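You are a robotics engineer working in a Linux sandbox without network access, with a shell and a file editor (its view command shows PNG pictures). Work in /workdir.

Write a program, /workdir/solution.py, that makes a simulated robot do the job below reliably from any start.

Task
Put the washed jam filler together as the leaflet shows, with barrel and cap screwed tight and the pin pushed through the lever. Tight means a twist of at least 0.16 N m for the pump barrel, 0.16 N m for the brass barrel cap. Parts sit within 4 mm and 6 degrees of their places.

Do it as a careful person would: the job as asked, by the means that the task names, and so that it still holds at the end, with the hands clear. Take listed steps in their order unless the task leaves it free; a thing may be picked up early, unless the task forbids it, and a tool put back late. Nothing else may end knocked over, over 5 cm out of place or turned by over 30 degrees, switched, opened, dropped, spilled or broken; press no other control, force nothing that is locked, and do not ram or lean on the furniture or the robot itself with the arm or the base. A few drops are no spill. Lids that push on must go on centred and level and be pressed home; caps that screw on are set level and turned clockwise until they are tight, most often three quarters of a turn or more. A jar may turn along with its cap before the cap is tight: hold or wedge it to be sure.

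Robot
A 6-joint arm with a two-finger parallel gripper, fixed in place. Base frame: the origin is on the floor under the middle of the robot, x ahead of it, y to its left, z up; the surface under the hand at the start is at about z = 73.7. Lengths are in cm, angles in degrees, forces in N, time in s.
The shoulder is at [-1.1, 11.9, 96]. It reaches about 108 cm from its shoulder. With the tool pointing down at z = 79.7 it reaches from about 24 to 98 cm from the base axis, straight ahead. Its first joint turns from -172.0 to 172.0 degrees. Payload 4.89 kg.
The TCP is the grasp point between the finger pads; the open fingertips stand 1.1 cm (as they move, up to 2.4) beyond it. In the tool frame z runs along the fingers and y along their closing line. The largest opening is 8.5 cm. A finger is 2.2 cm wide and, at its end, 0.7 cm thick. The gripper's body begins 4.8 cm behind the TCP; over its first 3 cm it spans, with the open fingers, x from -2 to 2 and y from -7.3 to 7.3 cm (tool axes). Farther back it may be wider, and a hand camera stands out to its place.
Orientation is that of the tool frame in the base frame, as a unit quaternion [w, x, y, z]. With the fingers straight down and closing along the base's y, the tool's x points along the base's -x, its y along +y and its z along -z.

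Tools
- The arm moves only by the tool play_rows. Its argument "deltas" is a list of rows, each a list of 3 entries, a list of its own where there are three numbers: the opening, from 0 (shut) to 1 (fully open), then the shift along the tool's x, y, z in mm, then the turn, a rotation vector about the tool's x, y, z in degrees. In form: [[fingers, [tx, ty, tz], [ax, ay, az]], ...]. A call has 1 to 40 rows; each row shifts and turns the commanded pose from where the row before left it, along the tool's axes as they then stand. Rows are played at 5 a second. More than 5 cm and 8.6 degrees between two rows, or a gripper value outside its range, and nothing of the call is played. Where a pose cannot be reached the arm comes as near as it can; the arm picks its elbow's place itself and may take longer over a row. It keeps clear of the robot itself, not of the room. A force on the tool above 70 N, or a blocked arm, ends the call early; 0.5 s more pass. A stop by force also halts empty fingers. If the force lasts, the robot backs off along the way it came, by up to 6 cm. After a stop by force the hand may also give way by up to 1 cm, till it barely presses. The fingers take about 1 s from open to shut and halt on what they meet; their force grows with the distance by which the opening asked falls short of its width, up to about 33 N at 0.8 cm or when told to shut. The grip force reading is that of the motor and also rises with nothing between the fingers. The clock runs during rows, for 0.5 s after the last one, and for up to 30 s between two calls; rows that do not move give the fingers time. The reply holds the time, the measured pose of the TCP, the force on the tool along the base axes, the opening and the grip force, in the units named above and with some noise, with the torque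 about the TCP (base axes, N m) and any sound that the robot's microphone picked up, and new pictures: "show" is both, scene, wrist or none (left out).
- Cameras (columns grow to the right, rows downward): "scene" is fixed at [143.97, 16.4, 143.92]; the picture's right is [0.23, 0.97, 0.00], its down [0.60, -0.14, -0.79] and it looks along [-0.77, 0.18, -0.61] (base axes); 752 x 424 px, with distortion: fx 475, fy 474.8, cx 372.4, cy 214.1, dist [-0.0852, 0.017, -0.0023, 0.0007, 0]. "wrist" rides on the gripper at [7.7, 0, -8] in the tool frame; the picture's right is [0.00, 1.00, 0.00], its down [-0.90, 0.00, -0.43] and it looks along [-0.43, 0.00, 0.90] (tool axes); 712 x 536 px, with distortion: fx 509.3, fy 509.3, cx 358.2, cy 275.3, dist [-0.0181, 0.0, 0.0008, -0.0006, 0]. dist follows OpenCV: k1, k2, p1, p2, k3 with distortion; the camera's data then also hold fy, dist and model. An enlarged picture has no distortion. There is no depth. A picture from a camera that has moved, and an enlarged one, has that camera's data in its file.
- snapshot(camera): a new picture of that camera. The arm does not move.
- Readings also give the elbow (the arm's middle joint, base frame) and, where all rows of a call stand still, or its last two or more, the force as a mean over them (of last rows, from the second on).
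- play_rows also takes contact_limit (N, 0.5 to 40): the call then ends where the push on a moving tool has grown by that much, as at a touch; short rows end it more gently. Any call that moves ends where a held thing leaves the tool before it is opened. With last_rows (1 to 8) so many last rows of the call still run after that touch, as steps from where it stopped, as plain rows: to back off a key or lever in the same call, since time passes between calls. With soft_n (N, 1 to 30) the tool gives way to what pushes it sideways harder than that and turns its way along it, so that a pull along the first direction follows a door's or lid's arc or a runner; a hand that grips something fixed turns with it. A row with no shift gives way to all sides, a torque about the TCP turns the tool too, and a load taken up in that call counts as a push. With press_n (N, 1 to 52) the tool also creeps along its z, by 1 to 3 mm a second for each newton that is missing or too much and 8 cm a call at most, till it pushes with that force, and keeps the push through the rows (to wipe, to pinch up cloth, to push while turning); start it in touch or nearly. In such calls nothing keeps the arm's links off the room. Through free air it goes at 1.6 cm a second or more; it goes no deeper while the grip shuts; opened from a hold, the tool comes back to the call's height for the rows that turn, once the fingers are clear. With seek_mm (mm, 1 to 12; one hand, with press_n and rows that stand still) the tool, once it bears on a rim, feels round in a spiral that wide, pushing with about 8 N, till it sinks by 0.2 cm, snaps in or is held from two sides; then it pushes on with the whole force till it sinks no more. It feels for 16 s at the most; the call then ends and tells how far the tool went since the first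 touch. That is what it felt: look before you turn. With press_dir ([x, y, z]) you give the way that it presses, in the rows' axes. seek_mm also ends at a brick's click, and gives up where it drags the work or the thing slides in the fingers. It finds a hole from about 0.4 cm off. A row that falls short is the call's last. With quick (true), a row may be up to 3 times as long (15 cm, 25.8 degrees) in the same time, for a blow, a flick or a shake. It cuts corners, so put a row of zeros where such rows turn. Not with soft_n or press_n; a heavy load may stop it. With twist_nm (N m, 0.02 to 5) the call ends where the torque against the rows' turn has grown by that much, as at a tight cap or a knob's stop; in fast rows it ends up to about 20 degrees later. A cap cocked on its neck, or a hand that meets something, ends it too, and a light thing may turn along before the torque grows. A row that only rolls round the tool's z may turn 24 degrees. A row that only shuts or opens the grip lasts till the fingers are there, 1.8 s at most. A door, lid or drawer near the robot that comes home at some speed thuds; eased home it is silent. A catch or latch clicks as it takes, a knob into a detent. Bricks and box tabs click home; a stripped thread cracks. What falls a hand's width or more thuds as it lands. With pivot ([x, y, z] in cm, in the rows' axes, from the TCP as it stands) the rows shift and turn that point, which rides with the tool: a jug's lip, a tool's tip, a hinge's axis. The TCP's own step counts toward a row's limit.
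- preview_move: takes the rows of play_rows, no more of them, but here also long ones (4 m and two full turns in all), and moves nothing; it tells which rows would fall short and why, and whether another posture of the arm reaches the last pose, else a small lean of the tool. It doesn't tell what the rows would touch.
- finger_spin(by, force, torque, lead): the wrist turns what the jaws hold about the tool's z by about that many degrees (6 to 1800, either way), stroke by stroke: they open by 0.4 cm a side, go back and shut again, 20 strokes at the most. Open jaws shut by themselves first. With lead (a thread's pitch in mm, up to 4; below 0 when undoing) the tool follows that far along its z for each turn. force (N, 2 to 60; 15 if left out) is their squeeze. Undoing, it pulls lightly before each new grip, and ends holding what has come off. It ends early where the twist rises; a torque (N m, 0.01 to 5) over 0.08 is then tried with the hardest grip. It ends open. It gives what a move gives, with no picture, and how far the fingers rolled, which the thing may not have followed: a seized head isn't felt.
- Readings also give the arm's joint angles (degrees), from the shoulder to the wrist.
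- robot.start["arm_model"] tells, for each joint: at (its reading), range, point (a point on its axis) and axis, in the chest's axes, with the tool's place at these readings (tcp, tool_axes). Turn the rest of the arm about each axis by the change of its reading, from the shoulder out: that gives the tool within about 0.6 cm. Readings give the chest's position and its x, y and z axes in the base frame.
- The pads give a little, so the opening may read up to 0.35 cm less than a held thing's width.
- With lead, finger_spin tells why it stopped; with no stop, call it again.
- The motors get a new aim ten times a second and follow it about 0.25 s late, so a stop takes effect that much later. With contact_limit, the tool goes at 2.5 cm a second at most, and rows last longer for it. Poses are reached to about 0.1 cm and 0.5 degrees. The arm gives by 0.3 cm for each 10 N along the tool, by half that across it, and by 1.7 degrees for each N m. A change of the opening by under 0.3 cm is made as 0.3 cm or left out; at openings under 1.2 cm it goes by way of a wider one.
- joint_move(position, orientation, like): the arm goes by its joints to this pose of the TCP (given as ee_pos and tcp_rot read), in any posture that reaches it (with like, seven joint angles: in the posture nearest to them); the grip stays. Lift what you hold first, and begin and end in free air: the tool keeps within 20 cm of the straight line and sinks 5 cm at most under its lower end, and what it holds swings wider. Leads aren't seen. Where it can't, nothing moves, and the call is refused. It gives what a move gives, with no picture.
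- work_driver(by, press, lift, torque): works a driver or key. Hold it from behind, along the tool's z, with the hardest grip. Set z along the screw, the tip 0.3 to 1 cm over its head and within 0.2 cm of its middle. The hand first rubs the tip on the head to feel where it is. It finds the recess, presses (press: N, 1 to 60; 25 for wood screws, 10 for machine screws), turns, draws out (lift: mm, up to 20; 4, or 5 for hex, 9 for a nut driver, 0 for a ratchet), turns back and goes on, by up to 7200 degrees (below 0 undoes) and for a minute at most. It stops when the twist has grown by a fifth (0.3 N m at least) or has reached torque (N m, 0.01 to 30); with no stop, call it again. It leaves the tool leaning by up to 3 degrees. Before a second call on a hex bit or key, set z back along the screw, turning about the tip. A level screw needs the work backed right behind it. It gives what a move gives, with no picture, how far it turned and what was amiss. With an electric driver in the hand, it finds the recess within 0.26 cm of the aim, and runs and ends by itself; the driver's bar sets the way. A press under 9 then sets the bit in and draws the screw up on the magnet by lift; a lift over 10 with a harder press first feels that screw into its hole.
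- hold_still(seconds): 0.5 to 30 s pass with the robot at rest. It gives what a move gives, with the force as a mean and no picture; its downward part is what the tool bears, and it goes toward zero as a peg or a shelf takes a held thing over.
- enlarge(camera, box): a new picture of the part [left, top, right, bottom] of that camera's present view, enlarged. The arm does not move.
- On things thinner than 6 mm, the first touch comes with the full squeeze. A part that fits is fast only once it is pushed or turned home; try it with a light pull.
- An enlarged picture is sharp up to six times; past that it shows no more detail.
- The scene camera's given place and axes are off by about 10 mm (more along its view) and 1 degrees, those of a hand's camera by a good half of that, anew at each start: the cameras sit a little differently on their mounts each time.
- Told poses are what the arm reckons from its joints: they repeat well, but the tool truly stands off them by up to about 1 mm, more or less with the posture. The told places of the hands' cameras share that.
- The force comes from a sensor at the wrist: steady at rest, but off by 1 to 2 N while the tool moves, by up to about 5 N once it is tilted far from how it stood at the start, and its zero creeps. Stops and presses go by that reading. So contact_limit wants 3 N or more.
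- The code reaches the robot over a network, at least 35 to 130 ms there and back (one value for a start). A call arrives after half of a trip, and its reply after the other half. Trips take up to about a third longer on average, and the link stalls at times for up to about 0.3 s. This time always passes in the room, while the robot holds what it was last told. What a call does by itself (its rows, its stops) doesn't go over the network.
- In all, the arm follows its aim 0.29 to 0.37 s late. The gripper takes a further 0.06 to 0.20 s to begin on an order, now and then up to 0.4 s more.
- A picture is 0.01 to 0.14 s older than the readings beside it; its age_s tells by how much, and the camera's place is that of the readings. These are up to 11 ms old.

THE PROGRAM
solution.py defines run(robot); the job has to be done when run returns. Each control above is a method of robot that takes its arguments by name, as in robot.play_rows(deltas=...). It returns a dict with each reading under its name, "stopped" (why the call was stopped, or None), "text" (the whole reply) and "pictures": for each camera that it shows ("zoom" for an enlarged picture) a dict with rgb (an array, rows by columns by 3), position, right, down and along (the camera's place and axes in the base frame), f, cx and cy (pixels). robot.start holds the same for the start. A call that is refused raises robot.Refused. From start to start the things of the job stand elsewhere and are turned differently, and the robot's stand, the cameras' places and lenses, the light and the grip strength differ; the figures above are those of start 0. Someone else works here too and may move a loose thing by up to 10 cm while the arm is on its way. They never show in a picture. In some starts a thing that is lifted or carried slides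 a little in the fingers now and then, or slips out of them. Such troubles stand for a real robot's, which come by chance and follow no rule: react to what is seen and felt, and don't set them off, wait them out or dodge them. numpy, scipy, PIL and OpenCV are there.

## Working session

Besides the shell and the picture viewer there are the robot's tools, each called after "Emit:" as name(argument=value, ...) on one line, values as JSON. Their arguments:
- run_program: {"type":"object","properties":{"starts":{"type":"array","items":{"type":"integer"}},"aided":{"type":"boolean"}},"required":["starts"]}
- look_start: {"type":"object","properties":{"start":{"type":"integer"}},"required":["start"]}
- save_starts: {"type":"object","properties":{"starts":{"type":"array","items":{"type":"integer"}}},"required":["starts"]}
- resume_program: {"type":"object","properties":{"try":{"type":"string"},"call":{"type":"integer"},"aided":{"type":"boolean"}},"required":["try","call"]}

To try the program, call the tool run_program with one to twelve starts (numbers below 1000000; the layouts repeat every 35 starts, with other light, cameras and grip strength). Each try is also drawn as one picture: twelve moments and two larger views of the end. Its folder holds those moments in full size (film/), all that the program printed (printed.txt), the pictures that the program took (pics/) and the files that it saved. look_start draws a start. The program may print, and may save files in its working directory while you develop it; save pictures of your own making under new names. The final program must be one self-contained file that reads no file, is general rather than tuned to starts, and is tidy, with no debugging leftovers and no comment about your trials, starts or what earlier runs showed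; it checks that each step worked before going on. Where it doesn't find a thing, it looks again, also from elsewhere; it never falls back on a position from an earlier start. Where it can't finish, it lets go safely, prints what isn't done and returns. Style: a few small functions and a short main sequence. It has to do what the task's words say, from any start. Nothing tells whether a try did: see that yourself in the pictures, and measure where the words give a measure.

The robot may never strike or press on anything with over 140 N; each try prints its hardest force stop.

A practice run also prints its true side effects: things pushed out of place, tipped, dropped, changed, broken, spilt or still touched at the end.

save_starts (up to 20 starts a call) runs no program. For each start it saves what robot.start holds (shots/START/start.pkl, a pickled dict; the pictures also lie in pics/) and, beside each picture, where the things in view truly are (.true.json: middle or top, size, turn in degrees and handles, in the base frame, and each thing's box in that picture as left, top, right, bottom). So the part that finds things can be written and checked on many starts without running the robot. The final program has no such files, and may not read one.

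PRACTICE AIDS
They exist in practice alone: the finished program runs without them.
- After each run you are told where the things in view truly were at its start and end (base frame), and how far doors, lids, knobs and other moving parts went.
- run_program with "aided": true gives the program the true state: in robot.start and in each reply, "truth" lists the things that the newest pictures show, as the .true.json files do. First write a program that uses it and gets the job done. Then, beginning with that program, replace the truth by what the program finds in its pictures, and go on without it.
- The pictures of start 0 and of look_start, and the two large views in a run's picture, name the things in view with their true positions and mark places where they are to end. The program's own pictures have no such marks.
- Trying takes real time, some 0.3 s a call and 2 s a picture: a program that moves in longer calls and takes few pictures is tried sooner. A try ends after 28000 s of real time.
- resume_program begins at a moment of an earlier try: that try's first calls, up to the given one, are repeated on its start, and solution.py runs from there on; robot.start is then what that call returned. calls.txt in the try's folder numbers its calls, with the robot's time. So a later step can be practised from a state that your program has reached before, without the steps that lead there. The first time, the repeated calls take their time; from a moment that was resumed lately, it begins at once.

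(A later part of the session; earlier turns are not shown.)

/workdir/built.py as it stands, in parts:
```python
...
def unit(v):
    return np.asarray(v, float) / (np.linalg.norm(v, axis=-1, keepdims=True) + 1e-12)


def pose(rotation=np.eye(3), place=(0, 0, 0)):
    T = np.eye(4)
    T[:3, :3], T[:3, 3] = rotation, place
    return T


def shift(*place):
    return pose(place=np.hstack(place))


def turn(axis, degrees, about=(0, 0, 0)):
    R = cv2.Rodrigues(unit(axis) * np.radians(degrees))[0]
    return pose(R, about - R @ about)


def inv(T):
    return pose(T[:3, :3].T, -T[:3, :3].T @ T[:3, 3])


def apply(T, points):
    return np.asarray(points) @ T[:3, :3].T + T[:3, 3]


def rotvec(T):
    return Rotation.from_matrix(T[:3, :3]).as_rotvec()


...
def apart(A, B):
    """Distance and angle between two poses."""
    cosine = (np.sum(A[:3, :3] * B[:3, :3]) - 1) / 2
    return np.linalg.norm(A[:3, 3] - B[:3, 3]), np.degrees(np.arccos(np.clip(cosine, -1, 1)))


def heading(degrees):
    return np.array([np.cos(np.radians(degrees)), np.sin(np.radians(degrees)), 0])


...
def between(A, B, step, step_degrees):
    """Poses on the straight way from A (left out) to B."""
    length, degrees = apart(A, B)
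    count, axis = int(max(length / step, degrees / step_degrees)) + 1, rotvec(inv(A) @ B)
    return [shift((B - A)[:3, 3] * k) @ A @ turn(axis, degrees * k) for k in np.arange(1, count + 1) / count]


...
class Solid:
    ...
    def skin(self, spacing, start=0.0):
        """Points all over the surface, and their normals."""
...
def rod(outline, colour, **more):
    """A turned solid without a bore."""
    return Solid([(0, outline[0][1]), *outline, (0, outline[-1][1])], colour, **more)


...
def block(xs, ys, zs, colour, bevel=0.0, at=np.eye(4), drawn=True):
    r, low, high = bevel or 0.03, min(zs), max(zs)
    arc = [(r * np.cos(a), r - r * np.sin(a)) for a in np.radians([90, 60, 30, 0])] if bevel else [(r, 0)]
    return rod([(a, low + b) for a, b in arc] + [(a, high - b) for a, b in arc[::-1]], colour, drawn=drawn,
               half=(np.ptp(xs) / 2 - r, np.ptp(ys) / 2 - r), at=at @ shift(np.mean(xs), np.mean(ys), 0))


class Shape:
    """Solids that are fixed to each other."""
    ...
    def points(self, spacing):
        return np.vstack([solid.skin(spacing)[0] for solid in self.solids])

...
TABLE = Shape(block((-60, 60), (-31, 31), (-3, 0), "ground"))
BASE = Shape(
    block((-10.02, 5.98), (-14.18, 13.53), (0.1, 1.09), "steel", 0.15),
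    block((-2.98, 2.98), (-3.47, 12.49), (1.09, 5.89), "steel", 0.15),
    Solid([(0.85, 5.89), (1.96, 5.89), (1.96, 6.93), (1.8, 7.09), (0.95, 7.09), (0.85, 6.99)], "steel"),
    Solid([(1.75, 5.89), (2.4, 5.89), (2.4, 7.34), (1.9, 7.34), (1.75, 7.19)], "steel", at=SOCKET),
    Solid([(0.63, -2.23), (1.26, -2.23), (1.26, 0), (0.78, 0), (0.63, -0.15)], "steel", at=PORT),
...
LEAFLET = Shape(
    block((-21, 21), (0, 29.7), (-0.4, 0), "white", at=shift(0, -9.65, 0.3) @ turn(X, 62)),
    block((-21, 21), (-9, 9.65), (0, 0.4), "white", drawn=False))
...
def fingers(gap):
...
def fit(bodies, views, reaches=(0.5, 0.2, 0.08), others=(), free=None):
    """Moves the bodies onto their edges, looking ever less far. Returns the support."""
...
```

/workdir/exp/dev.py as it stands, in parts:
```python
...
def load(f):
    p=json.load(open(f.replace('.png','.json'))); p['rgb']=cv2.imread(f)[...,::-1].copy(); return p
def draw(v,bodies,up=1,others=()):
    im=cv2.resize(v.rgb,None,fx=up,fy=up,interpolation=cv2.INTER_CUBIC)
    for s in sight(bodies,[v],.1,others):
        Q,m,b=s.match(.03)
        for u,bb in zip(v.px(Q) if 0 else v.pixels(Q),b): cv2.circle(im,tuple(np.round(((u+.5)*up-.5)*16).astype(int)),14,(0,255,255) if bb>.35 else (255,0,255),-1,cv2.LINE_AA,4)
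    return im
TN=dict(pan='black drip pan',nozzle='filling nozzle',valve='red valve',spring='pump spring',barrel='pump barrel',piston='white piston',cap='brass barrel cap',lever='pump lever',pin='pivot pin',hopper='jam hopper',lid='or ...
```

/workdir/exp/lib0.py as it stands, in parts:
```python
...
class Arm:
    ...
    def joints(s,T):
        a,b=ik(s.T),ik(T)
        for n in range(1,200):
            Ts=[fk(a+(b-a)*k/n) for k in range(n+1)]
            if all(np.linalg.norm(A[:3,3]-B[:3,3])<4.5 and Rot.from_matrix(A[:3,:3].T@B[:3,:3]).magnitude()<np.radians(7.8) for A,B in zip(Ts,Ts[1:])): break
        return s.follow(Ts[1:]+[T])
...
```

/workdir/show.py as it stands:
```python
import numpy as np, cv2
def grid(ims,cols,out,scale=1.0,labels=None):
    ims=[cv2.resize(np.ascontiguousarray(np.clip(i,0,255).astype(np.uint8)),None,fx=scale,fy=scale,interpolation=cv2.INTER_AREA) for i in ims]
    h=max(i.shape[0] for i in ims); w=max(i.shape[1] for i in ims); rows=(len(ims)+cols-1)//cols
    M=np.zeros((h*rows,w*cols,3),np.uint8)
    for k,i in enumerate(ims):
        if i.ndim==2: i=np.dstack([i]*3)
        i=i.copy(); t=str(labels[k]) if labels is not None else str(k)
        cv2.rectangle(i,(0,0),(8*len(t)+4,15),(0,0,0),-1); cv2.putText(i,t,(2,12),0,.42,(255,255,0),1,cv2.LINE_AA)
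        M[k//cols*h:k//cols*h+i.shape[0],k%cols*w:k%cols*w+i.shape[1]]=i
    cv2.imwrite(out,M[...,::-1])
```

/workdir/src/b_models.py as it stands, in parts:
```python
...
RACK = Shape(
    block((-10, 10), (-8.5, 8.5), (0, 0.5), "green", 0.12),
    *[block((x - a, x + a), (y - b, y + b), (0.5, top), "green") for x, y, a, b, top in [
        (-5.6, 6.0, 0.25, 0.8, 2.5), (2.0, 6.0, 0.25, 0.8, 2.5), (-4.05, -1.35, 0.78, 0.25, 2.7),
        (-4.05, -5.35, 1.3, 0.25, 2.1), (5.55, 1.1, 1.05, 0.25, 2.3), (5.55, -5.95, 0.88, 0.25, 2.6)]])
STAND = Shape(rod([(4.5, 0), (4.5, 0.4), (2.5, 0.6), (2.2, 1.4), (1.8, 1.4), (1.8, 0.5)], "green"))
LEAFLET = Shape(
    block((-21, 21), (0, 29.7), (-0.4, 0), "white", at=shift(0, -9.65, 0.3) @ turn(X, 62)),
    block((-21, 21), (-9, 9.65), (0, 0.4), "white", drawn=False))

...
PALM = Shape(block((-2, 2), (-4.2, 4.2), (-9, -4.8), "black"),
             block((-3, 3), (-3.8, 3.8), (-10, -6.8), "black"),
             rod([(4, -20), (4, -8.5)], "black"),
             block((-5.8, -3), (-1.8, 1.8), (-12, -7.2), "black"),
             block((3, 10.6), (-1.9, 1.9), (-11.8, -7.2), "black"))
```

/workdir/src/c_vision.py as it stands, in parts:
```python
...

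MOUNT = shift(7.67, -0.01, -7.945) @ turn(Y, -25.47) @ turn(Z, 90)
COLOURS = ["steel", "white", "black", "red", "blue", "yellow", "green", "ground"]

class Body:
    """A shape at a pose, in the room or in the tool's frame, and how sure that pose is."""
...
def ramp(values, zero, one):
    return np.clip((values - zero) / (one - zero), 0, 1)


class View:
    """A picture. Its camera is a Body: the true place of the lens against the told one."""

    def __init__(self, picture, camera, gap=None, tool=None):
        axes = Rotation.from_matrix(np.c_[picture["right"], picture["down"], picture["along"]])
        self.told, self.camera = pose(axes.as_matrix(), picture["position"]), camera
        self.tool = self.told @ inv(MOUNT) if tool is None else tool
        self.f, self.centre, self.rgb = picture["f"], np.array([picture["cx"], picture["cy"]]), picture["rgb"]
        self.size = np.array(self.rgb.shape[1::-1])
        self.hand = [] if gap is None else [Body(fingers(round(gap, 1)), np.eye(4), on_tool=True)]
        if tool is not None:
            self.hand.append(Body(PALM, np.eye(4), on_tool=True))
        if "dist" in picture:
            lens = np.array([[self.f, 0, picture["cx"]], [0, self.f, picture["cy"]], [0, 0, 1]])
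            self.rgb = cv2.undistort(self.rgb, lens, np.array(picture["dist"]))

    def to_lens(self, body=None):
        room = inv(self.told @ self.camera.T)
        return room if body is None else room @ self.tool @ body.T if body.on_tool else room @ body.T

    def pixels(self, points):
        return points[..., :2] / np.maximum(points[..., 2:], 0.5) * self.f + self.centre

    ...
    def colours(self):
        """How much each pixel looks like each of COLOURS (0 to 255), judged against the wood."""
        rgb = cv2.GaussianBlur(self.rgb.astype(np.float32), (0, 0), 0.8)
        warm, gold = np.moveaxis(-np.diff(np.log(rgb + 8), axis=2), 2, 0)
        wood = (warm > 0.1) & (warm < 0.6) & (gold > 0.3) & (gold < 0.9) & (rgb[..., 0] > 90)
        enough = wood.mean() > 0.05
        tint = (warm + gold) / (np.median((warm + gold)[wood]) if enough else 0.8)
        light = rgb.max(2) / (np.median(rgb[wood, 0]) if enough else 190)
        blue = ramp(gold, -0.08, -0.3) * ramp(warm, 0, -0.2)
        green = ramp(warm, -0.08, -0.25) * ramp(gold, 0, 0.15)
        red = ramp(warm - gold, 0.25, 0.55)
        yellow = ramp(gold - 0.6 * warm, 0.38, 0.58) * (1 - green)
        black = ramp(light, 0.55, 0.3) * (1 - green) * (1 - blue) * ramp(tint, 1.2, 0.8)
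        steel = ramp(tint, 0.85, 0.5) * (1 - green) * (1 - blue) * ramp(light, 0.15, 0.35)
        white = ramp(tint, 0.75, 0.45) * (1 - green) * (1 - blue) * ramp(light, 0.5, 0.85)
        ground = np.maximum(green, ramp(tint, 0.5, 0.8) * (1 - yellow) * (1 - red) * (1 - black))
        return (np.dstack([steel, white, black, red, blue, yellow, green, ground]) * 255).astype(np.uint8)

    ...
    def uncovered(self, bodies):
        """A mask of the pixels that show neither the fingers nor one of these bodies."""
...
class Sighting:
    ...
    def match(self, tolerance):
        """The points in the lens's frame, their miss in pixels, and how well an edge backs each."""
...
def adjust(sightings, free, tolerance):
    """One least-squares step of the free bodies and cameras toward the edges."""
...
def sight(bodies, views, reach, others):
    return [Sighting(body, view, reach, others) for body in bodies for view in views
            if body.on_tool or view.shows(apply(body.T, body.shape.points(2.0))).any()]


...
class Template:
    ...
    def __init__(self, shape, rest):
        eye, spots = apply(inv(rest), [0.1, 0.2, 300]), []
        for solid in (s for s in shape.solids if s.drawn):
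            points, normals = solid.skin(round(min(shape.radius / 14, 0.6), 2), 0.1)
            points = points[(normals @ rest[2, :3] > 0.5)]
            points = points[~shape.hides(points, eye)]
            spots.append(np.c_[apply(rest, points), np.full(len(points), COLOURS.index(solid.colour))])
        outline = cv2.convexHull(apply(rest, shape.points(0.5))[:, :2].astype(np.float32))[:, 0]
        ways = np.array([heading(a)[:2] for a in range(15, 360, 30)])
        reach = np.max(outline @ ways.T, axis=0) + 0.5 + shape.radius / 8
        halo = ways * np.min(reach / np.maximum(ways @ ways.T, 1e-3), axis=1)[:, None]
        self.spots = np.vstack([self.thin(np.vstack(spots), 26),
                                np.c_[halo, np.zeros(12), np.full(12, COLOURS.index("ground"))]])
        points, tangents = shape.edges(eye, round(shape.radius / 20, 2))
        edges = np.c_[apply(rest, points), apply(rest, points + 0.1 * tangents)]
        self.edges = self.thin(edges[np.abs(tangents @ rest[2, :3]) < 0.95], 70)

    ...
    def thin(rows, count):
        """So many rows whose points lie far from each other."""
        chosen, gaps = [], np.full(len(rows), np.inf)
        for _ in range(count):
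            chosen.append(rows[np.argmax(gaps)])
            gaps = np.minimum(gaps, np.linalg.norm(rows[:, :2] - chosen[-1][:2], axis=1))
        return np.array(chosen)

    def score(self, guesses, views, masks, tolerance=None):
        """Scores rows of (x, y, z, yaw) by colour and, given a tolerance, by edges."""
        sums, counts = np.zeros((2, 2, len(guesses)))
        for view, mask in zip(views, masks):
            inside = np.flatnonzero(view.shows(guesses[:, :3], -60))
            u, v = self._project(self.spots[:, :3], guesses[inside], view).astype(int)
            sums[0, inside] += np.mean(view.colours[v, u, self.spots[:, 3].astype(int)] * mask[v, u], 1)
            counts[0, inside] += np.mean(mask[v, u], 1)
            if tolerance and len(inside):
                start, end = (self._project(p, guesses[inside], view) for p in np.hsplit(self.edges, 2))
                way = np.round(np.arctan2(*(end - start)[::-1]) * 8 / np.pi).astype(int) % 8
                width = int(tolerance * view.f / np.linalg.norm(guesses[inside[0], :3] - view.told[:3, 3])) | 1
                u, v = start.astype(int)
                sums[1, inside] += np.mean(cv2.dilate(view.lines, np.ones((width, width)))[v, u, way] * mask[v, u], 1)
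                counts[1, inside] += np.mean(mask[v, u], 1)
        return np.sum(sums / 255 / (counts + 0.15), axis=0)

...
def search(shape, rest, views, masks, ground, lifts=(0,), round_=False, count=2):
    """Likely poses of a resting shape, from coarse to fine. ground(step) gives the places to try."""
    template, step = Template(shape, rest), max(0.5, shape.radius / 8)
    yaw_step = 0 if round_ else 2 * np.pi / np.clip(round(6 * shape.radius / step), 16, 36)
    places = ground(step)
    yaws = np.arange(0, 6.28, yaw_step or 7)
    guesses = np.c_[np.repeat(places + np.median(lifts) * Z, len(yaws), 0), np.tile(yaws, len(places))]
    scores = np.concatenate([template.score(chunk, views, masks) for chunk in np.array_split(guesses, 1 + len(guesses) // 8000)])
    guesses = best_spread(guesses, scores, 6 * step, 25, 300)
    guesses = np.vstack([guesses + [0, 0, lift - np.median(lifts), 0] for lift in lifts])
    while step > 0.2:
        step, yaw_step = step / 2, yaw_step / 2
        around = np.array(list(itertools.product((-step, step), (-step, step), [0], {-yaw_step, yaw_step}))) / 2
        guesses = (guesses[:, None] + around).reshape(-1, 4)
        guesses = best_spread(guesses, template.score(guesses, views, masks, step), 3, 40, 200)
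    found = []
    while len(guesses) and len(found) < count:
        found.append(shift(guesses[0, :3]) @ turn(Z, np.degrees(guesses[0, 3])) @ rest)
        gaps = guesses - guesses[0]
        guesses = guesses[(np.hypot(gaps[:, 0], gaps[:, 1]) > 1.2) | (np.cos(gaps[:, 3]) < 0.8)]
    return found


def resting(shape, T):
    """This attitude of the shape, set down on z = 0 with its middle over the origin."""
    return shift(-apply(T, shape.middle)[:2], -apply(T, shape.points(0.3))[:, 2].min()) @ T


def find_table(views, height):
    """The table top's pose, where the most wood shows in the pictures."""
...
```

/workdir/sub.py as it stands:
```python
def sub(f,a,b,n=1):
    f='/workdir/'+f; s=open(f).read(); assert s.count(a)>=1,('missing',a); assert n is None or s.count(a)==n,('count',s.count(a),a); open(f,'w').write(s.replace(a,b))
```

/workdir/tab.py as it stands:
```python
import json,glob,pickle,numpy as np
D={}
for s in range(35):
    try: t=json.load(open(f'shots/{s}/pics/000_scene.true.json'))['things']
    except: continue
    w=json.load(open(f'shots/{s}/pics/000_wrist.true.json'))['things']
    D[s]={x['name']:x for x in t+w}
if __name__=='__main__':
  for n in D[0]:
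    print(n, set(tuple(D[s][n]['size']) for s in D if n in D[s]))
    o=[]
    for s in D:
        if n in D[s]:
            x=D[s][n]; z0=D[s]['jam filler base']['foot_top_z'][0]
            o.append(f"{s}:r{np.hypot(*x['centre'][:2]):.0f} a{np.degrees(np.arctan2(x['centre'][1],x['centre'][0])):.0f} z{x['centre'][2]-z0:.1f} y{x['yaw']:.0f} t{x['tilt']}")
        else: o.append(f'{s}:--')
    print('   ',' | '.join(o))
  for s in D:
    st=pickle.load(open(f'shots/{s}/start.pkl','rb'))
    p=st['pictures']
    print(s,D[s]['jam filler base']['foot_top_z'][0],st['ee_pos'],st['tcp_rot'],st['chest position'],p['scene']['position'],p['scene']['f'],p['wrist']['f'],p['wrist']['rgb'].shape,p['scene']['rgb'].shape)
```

View /workdir/v/a.png

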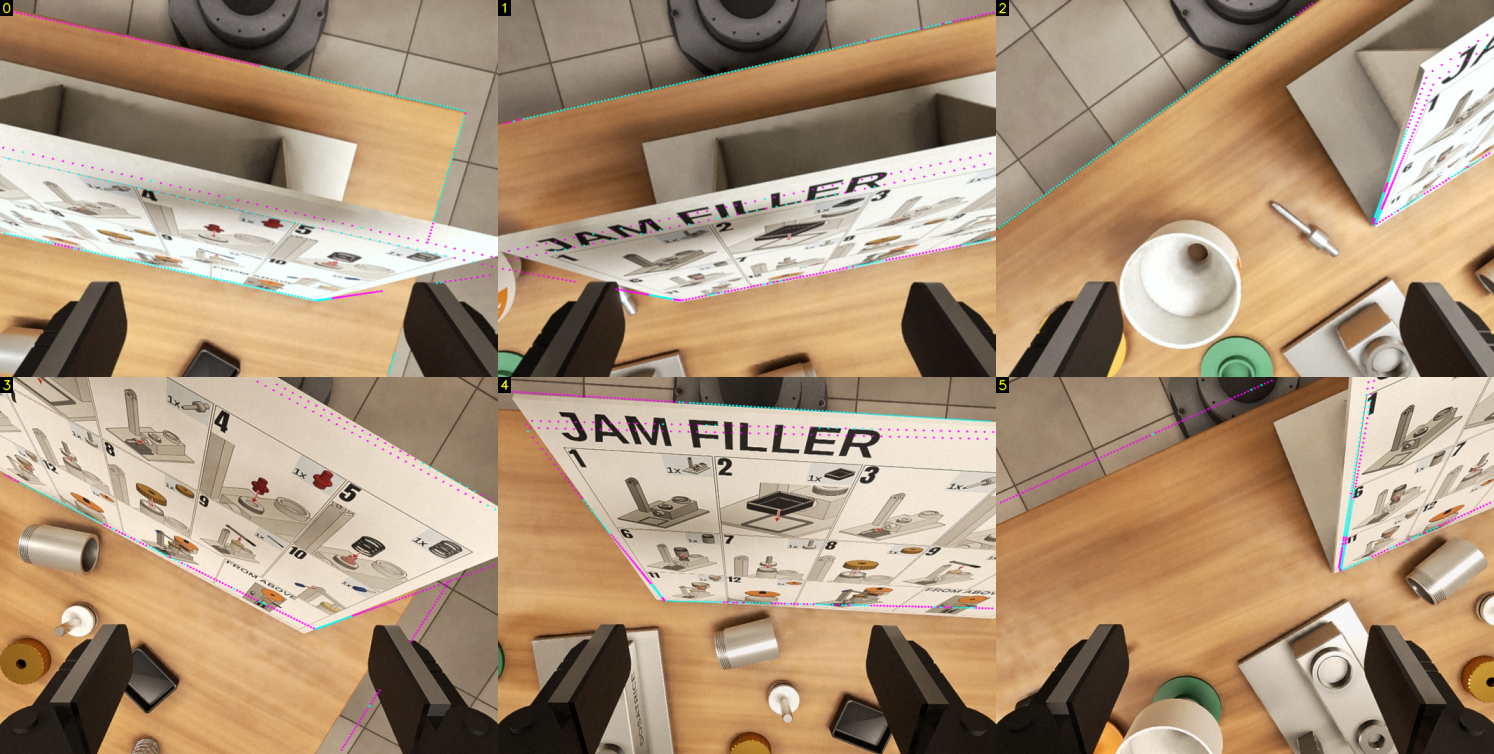

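```bash
cd /workdir && cat >> exp/dev.py <<'E'
def calibrated(s,run='007'):
    pics=pickle.load(open(f'runs/{run}_start{s}/survey.pkl','rb'))[2]
    cam=Body(None,np.eye(4),[.6]*3+[.3]*3); views=[View(p,cam,8.5) for p in pics[:-1]]
    mean=View(dict(pics[0],rgb=np.mean([p['rgb'] for p in pics[:-1]],0).astype(np.uint8)),cam); hand=Body(fingers(8.5),np.eye(4),on_tool=True); res=[]
    for x,y in itertools.product((-.5,0,.5),(-.7,0,.7)):
        cam.T=shift(x,y,0); res.append((fit([hand],[mean],(.8,.4,.15,.06),free=[cam]),cam.T))
    q,cam.T=max(res,key=lambda r:r[0])
    t=D[s][TN['base']]; base=Body(BASE,shift(t['centre'][:2],t['foot_top_z'][0])@turn(Z,t['yaw'])@shift(2,.35,0),(1,1,1,.05,.05,3))
    for reach in (.6,.3,.12):
        ss=sight([base],views,reach,())+sight([hand],[mean],reach,())
        for sh in (.5,.35,.25,.18,.18): adjust(ss,[base,cam],reach*sh)
    return views,cam,base,pics[-1]
def tune(make,p,steps,cases,tol=.1,rounds=2):
    """coordinate search of shape parameters; cases=[(body,views)]"""
    p=list(p)
    def sc(p):
        sh=make(*p); tot=0
        for b,vs in cases:
            b.shape=sh; tot+=np.mean(np.concatenate([s.match(tol)[2] for s in sight([b],vs,tol*3,())]))
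        return tot/len(cases)
    for r in range(rounds):
        best=sc(p)
        for k,st in enumerate(steps):
            p0=p[k]
            for d in (-3,-2,-1,1,2,3):
                q=list(p); q[k]=p0+d*st/2**r; x=sc(q)
                if x>best: best,p=x,q
        sc(p)
        print(np.round(p,2),round(best,3),[round(fit([b],vs,(tol*5,tol*2)),2) for b,vs in cases],flush=True)
    return p
E
cat > exp/d2.py <<'E'
exec(open('exp/dev.py').read())
C={s:calibrated(s) for s in (0,7,14,15)}
for s,c in C.items(): print(s,c[1].T[:3,3],np.degrees(rotvec(c[1].T)),apply(inv(c[2].prior),c[2].T[:3,3]))
cases=[]
for s,(views,cam,base,_) in C.items():
    t=D[s][TN['leaflet']]; cases.append((Body(LEAFLET,shift(t['centre'][:2],base.T[2,3])@turn(Z,t['yaw']),(.05,.05,.01,.01,.01,.3)),views[4:9]))
def mk(a,L,y0,z0,th,yb,w): return Shape(block((-21,21),(0,L),(-th,0),'white',at=shift(0,y0,z0)@turn(X,a)),block((-w,w),(-9,yb),(0,.3),'white'))
p=tune(mk,[59,29.7,-9.65,.7,.5,9.65,21],[.7,.3,.2,.2,.1,.3,.5],cases,.15,3)
ims=[draw(v,[cases[2][0]]) for v in cases[2][1][1:4]]
cases=[(Body(TABLE,find_table(c[0],c[2].T[2,3]),(3,3,.001,.001,.001,3)),c[0]) for c in C.values()]
tune(lambda a,b:Shape(block((-a,a),(-b,b),(-.1,0),'ground')),[60,30],[.4,.4],cases,.4,3)
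grid(ims,3,'v/a.png',.7)
E
time python3 exp/d2.py
```

```text
0 [ 0.06  0.59 -0.39] [-0.16  0.54 -0.21] [ 0.07 -0.04  0.07]
7 [0.07 0.69 0.05] [ 0.55  0.1  -0.16] [0.05 0.11 0.08]
14 [-0.61 -0.31  0.87] [-0.12  0.67 -0.26] [0.1  0.08 0.01]
15 [ 0.1   0.46 -1.08] [ 0.37 -0.41 -0.12] [-0.14  0.19  0.04]
[59.7  29.7  -9.65  0.7   0.5   9.65 21.  ] 0.653 [0.77, 0.79, 0.76, 0.72]
[59.7  30.15 -9.65  0.7   0.35  9.65 21.  ] 0.681 [0.79, 0.85, 0.79, 0.78]
[60.22 30.15 -9.65  0.55  0.35  9.65 21.  ] 0.706 [0.79, 0.82, 0.88, 0.87]
[59.6 30.8] 0.69 [0.96, 0.82, 0.77, 0.8]
[59.8 30.8] 0.722 [0.96, 0.96, 0.97, 0.8]
[59.8 30.8] 0.725 [0.96, 0.96, 0.97, 0.8]
real	0m41.990s
user	0m41.840s
sys	0m0.673s
```

View /workdir/v/a.png

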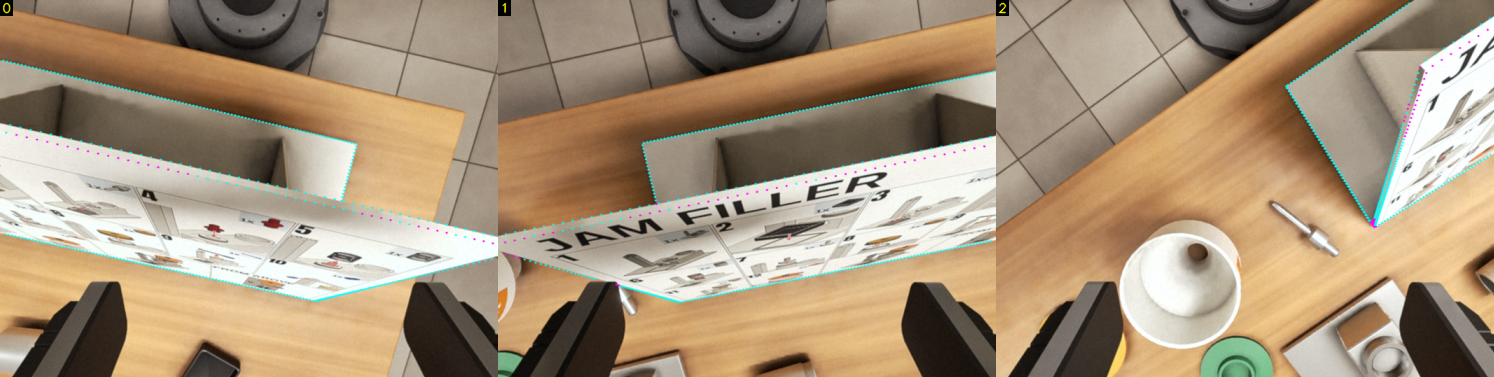

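```bash
cd /workdir && python3 - <<'E'
from sub import sub
sub('src/b_models.py','''    block((-21, 21), (0, 29.7), (-0.4, 0), "white", at=shift(0, -9.65, 0.3) @ turn(X, 62)),
    block((-21, 21), (-9, 9.65), (0, 0.4), "white", drawn=False))''','''    block((-21, 21), (0, 30.1), (-0.4, 0), "white", at=shift(0, -9.65, 0.55) @ turn(X, 60)),
    block((-21, 21), (-9, 9.65), (0, 0.3), "white"),
    block((-14, 14), (0, 18), (0, 4), "white", at=shift(0, 9.65, 0) @ turn(X, 104), drawn=False))''')
sub('src/c_vision.py','"green", "ground"]','"green", "wood", "ground"]')
sub('src/c_vision.py','''        ground = np.maximum(green, ramp(tint, 0.5, 0.8) * (1 - yellow) * (1 - red) * (1 - black))
        return (np.dstack([steel, white, black, red, blue, yellow, green, ground]) * 255).astype(np.uint8)''','''        wood = ramp(tint, 0.5, 0.8) * (1 - yellow) * (1 - red) * (1 - black) * (1 - green)
        return (np.dstack([steel, white, black, red, blue, yellow, green, wood, green + wood]) * 255).astype(np.uint8)''')
sub('src/c_vision.py','''        self.spots = np.vstack([self.thin(np.vstack(spots), 26),
                                np.c_[halo, np.zeros(12), np.full(12, COLOURS.index("ground"))]])''','''        around = COLOURS.index("wood" if shape.solids[0].colour == "green" else "ground")
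        self.spots = np.vstack([self.thin(np.vstack(spots), 26), np.c_[halo, np.zeros(12), np.full(12, around)]])''')
E
cat > exp/d2.py <<'E'
exec(open('exp/dev.py').read())
C={s:calibrated(s) for s in (0,7,9,12,14,15)}
ims=[];R=[];S=[]
for s,(views,cam,base,_) in C.items():
    T=find_table(views,base.T[2,3])
    def ground(step):
        x,y=np.meshgrid(np.arange(-60,60,step),np.arange(-31,31,step)); return apply(T,np.c_[x.ravel(),y.ravel(),0*x.ravel()])
    masks=[v.uncovered([base]) for v in views]
    for sh,L,rd in ((RACK,R,0),(STAND,S,1)):
        r=[]
        for P in search(sh,resting(sh,np.eye(4)),views,masks,ground,(0,),rd,4):
            b=Body(sh,P,(.5,.5,.01,.01,.01,5)); r.append((fit([b],views,(.5,.2)),b))
        print(s,[round(x[0],2) for x in r]); b=max(r,key=lambda x:x[0])[1]; L.append((b,views))
    b=R[-1][0]; v=min(views,key=lambda v:np.linalg.norm(v.pixels(apply(v.to_lens(),b.middle))-[356,200]))
    x,y=np.meshgrid(np.arange(-11,11,.05),np.arange(9,-9,-.05)); px=v.pixels(apply(v.to_lens(b),np.dstack([x,y,0*x+.5]))).astype(np.float32)
    ims.append(cv2.remap(draw(v,[b],3),(px+.5)*3-.5,None,1))
grid(ims,3,'v/a.png',1)
pickle.dump(([b.T for b,_ in R],[b.T for b,_ in S]),open('/tmp/rs.pkl','wb'))
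tune(lambda a,b,c,d,e,f:Shape(rod([(a,0),(a,b),(c,b),(c,d),(e,d),(e,f)],'green')),[4.5,.5,2.2,1.4,1.8,.5],[.1,.05,.1,.1,.1,.01],[S[0],S[3],S[4]],.05,3)
E
time python3 exp/d2.py
```

```text
0 [0.71, 0.25, 0.37, 0.32]
0 [0.83, 0.1, 0.08, 0.1]
7 [0.7, 0.59, 0.23, 0.32]
7 [0.89, 0.13, 0.16, 0.44]
9 [0.67, 0.28, 0.35, 0.29]
9 [0.13, 0.14, 0.08, 0.09]
12 [0.73, 0.63, 0.42, 0.16]
12 [0.89, 0.11, 0.15, 0.45]
14 [0.7, 0.39, 0.34, 0.24]
14 [0.9, 0.14, 0.17, 0.21]
15 [0.68, 0.33, 0.39, 0.71]
15 [0.11, 0.07, 0.13, 0.1]
[4.5  0.45 2.2  1.4  1.8  0.49] 0.68 [0.87, 0.92, 0.95]
[4.5  0.5  2.2  1.45 1.85 0.5 ] 0.683 [0.87, 0.92, 0.95]
[4.47 0.51 2.2  1.48 1.83 0.51] 0.686 [0.88, 0.92, 0.95]
real	0m37.589s
user	0m35.554s
sys	0m1.823s
```

View /workdir/v/a.png

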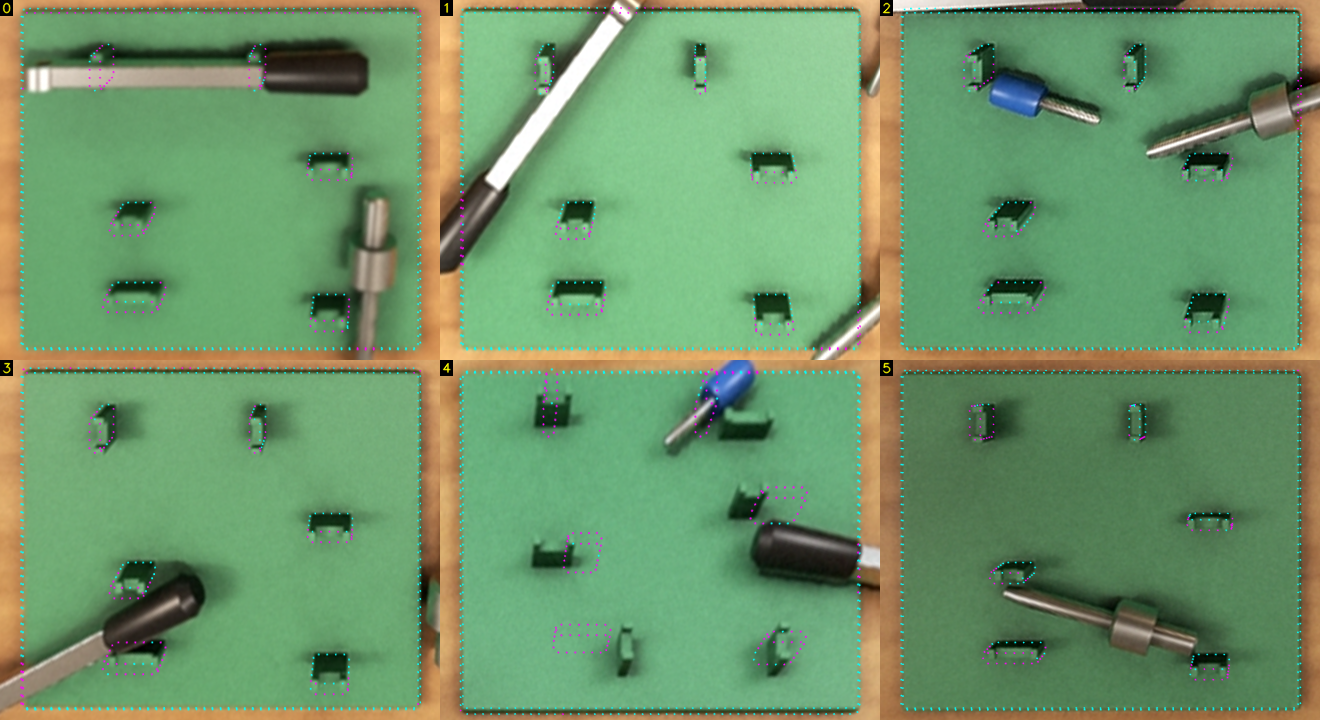

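```bash
cd /workdir && python3 - <<'E'
from sub import sub
sub('src/b_models.py','rod([(4.5, 0), (4.5, 0.4), (2.5, 0.6), (2.2, 1.4), (1.8, 1.4), (1.8, 0.5)], "green")','rod([(4.5, 0), (4.5, 0.5), (2.2, 0.5), (2.2, 1.5), (1.83, 1.5), (1.83, 0.5)], "green")')
sub('src/c_vision.py','MOUNT = shift(7.67, -0.01, -7.945) @ turn(Y, -25.47) @ turn(Z, 90)\n','')
sub('src/c_vision.py','def __init__(self, picture, camera, gap=None, tool=None):','def __init__(self, picture, camera, tool, gap):')
sub('src/c_vision.py','''        self.told, self.camera = pose(axes.as_matrix(), picture["position"]), camera
        self.tool = self.told @ inv(MOUNT) if tool is None else tool
''','''        self.told, self.camera, self.tool = pose(axes.as_matrix(), picture["position"]), camera, tool
''')
sub('src/c_vision.py','''        self.hand = [] if gap is None else [Body(fingers(round(gap, 1)), np.eye(4), on_tool=True)]
        if tool is not None:
            self.hand.append(Body(PALM, np.eye(4), on_tool=True))
''','''        self.hand = [Body(fingers(round(gap, 1)), np.eye(4), on_tool=True)]
''')
sub('src/c_vision.py','''    places = ground(step)
    yaws = np.arange(0, 6.28, yaw_step or 7)
    guesses = np.c_[np.repeat(places + np.median(lifts) * Z, len(yaws), 0), np.tile(yaws, len(places))]
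''','''    places = template.likely(ground(step) + np.median(lifts) * Z, views, masks)
    yaws = np.arange(0, 6.28, yaw_step or 7)
    guesses = np.c_[np.repeat(places, len(yaws), 0), np.tile(yaws, len(places))]
''')
sub('src/c_vision.py','''    def score(self, guesses''','''    def likely(self, places, views, masks):
        """Those places round which the pictures show the most of the shape's colours."""
        colours, found, seen = np.unique(self.spots[:-12, 3]).astype(int), 0, 0.2
        middles = places + np.mean(self.spots[:-12, 2]) * Z
        for view, mask in zip(views, masks):
            u, v = np.clip(view.pixels(apply(view.to_lens(), middles)), 0, view.size - 1).astype(int).T
            found += cv2.blur(view.colours[..., colours].max(2) * mask, (15, 15))[v, u] * mask[v, u].astype(float)
            seen += mask[v, u]
        return places[np.argsort(-found / seen)[:1500]]

    def score(self, guesses''')
sub('src/c_vision.py','''        found.append(shift(guesses[0, :3]) @ turn(Z, np.degrees(guesses[0, 3])) @ rest)
        gaps = guesses - guesses[0]
        guesses = guesses[(np.hypot(gaps[:, 0], gaps[:, 1]) > 1.2) | (np.cos(gaps[:, 3]) < 0.8)]''','''        found += [shift(guesses[0, :3]) @ turn(Z, np.degrees(guesses[0, 3]) + flip) @ rest
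                  for flip in ([0] if round_ else [0, 180])]
        gaps = guesses - guesses[0]
        guesses = guesses[(np.hypot(gaps[:, 0], gaps[:, 1]) > 1.2) | (np.cos(2 * gaps[:, 3]) < 0.3)]''')
E
cat > src/d_arm.py <<'E'


# ---------------------------------------------------------------- the arm

SHOULDER = np.array([6.0, 0, 96])
UPPER_ARM, FOREARM, WRIST_SIDE, WRIST, HAND = 42.5, 39.2, 13.4, 10.0, 24.22
JOINT_RANGES = np.array([[-165, 165], [-90, 108], [14, 160], [-60, 268], [20, 160], [-171, 171]])
OPEN = 8.5


def joints_for(T):
    """The joint angles that put the tool at this pose with the elbow up, or None."""
    z = T[:3, 2]
    centre = T[:3, 3] - HAND * z - SHOULDER
    if np.hypot(*centre[:2]) < 20:
        return None
    q1 = np.arctan2(centre[1], centre[0]) - np.arcsin(WRIST_SIDE / np.hypot(*centre[:2]))
    plane = np.array([[np.cos(q1), np.sin(q1), 0], [-np.sin(q1), np.cos(q1), 0], Z])
    (x, y, z), centre = T[:3, :3].T @ plane.T, plane @ centre
    link = unit([-z[2], 0, z[0]])
    out, _, up = centre - WRIST * link
    cosine = (out ** 2 + up ** 2 - UPPER_ARM ** 2 - FOREARM ** 2) / (2 * UPPER_ARM * FOREARM)
    q3 = np.arccos(np.clip(cosine, -1, 1))
    q2 = np.arctan2(out, up) - np.arctan2(FOREARM * np.sin(q3), UPPER_ARM + FOREARM * cosine)
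    q = np.degrees([q1, q2, q3, q2 + q3 + np.arctan2(link[2], link[0]), np.arccos(np.clip(z[1], -1, 1)),
                    np.arctan2(y @ link, -x @ link)])
    return q if np.all((q > JOINT_RANGES[:, 0]) & (q < JOINT_RANGES[:, 1])) else None


def arm_at(joints):
    """The tool's pose, and balls (x, y, z, radius) that enclose the arm's links."""
    q1, q2, q3, q4, q5, q6 = np.radians(joints)
    out, side, pitch = heading(joints[0]), heading(joints[0] + 90), q2 + q3 - q4
    link, down = out * np.cos(pitch) - Z * np.sin(pitch), -out * np.sin(pitch) - Z * np.cos(pitch)
    z, across = side * np.cos(q5) + down * np.sin(q5), side * np.sin(q5) - down * np.cos(q5)
    elbow = SHOULDER + UPPER_ARM * (out * np.sin(q2) + Z * np.cos(q2))
    wrist = elbow + FOREARM * (out * np.sin(q2 + q3) + Z * np.cos(q2 + q3))
    centre = wrist + WRIST_SIDE * side + WRIST * link
    links = [(SHOULDER + 13.8 * side, elbow + 13.8 * side, 7.5, 8), (elbow, wrist, 6, 10),
             (wrist - 3 * side, wrist + WRIST_SIDE * side, 5.5, 5), (centre - 13 * link, centre, 5.5, 5),
             (centre - 3 * z, centre + 5 * z, 5.5, 3)]
    balls = np.vstack([np.linspace([*a, radius], [*b, radius], count) for a, b, radius, count in links])
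    axes = [across * np.sin(q6) - link * np.cos(q6), across * np.cos(q6) + link * np.sin(q6), z]
    return pose(np.transpose(axes), centre + HAND * z), balls


def balls_on(points, radius):
    return np.c_[points, np.full(len(points), radius)]


@functools.lru_cache(128)
def hand_balls(gap):
    return np.vstack([balls_on(PALM.points(1.5), 0.7)] + [
        balls_on(solid.skin(0.4)[0], 0) if solid.drawn else balls_on(solid.skin(0.8)[0], 0.1)
        for solid in fingers(gap).solids])


def joint_way(a, b, step):
    """Joint angles from a (left out) to b, so that no point of the hand goes farther than step at a time."""
    poses = [arm_at(q)[0] for q in np.linspace(a, b, 7)]
    length, degrees = 6 * np.max([apart(*pair) for pair in zip(poses, poses[1:])], axis=0)
    return list(np.linspace(a, b, int(max(length, degrees * 0.53) / step) + 2)[1:])


class Arm:
    """The robot's controls, and its latest readings."""

    def __init__(self, robot):
        self.robot, self.opening = robot, robot.start["finger_gap"]
        self.read(robot.start)

    def read(self, reply):
        w, x, y, z = reply["tcp_rot"]
        self.T = pose(Rotation.from_quat([x, y, z, w]).as_matrix(), reply["ee_pos"])
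        self.joints = np.delete(reply["joint angles"], 2)
        self.gap, self.force, self.torque = reply["finger_gap"], np.array(reply["force"]), np.array(reply["torque"])
        return reply

    def follow(self, poses, **options):
        """Plays the poses as rows. Returns why the arm stopped early, or None."""
        for first in range(0, len(poses), 40):
            chunk = poses[first:first + 40]
            steps = [inv(a) @ b for a, b in zip([self.T] + chunk, chunk)]
            rows = [[float(np.clip(self.opening / OPEN, 0, 1)), (10 * step[:3, 3]).tolist(),
                     np.degrees(rotvec(step)).tolist()] for step in steps]
            stopped = self.read(self.robot.play_rows(deltas=rows, **options))["stopped"]
            if stopped:
                return stopped
        return None

    def line(self, goal, step=2.0, **options):
        return self.follow(between(self.T, goal, step, 6) + [goal], **options)

    def grip(self, opening):
        self.opening = min(opening, OPEN)
        self.follow([self.T] * 3)

    def rest(self):
        """The steady force on the tool."""
        reply = self.read(self.robot.hold_still(seconds=0.5))
        return np.array(reply.get("mean force", self.force))

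    def picture(self, camera, box=None):
        height, width = self.robot.start["pictures"][camera]["rgb"].shape[:2]
        return self.read(self.robot.enlarge(camera=camera, box=box or [0, 0, width, height]))["pictures"]["zoom"]
E
cat > /tmp/t.py <<'E'
exec(open('exp/dev.py').read())
st=pickle.load(open('shots/3/start.pkl','rb')); print({k:v for k,v in st.items() if k not in('pictures','arm_model','text')})
class R: start=st
a=Arm(R); print(joints_for(a.T),a.joints,apart(arm_at(a.joints)[0],a.T))
rng=np.random.default_rng(0);n=0
t=time.time()
for i in range(1000):
    q=rng.uniform([-100,-10,20,30,30,-170],[100,60,120,150,150,170]); r=joints_for(arm_at(q)[0]); n+= r is not None and np.allclose(q,r,atol=1e-4)
print(n,time.time()-t,len(hand_balls(3.0)))
for s in range(0,20,4):
    st=pickle.load(open(f'shots/{s}/start.pkl','rb')); R.start=st; a=Arm(R); v=View(st['pictures']['wrist'],None,a.T,8.5); M=inv(a.T)@v.told; print(M[:3,3],M[:3,2]*100,v.f,v.size,st['pictures']['scene']['rgb'].shape, a.T[:3,3])
E
python3 /tmp/t.py; cat runs/007_start0/calls.txt | head -5; grep -h "tcp_rot" -r runs/00[12]*/printed.txt | head -3 | cut -c1-600
```

```text
{'stopped': None, 'time_s': 0.0, 'ee_pos': [45.57, 23.06, 105.91], 'tcp_rot': [0.002, 0.0, 1.0, -0.001], 'force': [0.0, 0.0, 0.0], 'torque': [0.0, 0.0, 0.0], 'finger_gap': 8.51, 'grip_force': 0.1, 'joint angles': [13.3, -6.2, 0.0, 108.3, 102.3, 90.1, 13.3], 'elbow': [1.42, -0.39, 138.2], 'chest position': [-0.01, 0.0, 96.0], 'chest axes': [[1.0, 0.0, 0.0], [0.0, 1.0, 0.0], [0.0, 0.0, 1.0]]}
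[ 13.31  -6.23 108.23 102.2   90.16  13.31] [ 13.3  -6.2 108.3 102.3  90.1  13.3] (np.float64(0.06431872312188952), np.float64(0.06432766529988028))
992 0.212327241897583 1712
[ 7.64 -0.01 -7.95] [-42.97   0.01  90.3 ] 509.3 [712 536] (424, 752, 3) [ 41.65  36.79 106.7 ]
[ 7.67 -0.03 -7.93] [-43.06  -0.08  90.25] 509.3 [712 536] (424, 752, 3) [ 62.61  10.78 106.59]
[ 7.68 -0.01 -7.95] [-42.99   0.02  90.29] 509.3 [712 536] (424, 752, 3) [  6.    58.   103.57]
[ 7.67 -0.03 -7.96] [-42.95   0.08  90.31] 509.3 [712 536] (424, 752, 3) [ 55.79  25.78 104.83]
[ 7.65  0.01 -7.95] [-42.88  -0.09  90.34] 509.3 [712 536] (424, 752, 3) [ 52.78  18.76 106.19]
1 4.6 s play_rows
2 5.7 s hold_still
3 5.7 s enlarge
4 7.2 s play_rows
5 8.3 s hold_still
{'stopped': None, 'text': 'time_s: 0.0\nee_pos: [41.65, 36.79, 106.7]\ntcp_rot: [0.0, 0.0, 1.0, 0.0]\nforce: [0.0, 0.0, 0.0]\ntorque: [0.0, 0.0, 0.0]\nfinger_gap: 8.5\ngrip_force: 0.1\njoint angles: [30.7, 1.4, 0.0, 99.8, 101.1, 90.0, 30.7]\nelbow: [6.5, 1.09, 138.47]\nchest position: [-0.01, -0.01, 96.0]\nchest axes: [[1.0, 0.0, 0.0], [0.0, 1.0, 0.0], [0.0, 0.0, 1.0]]', 'time_s': 0.0, 'ee_pos': [41.65, 36.79, 106.7], 'tcp_rot': [0.0, 0.0, 1.0, 0.0], 'force': [0.0, 0.0, 0.0], 'torque': [0.0, 0.0, 0.0], 'finger_gap': 8.5, 'grip_force': 0.1, 'joint angles': [30.7, 1.4, 0.0, 99.8, 101.1, 90.0, 30
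```

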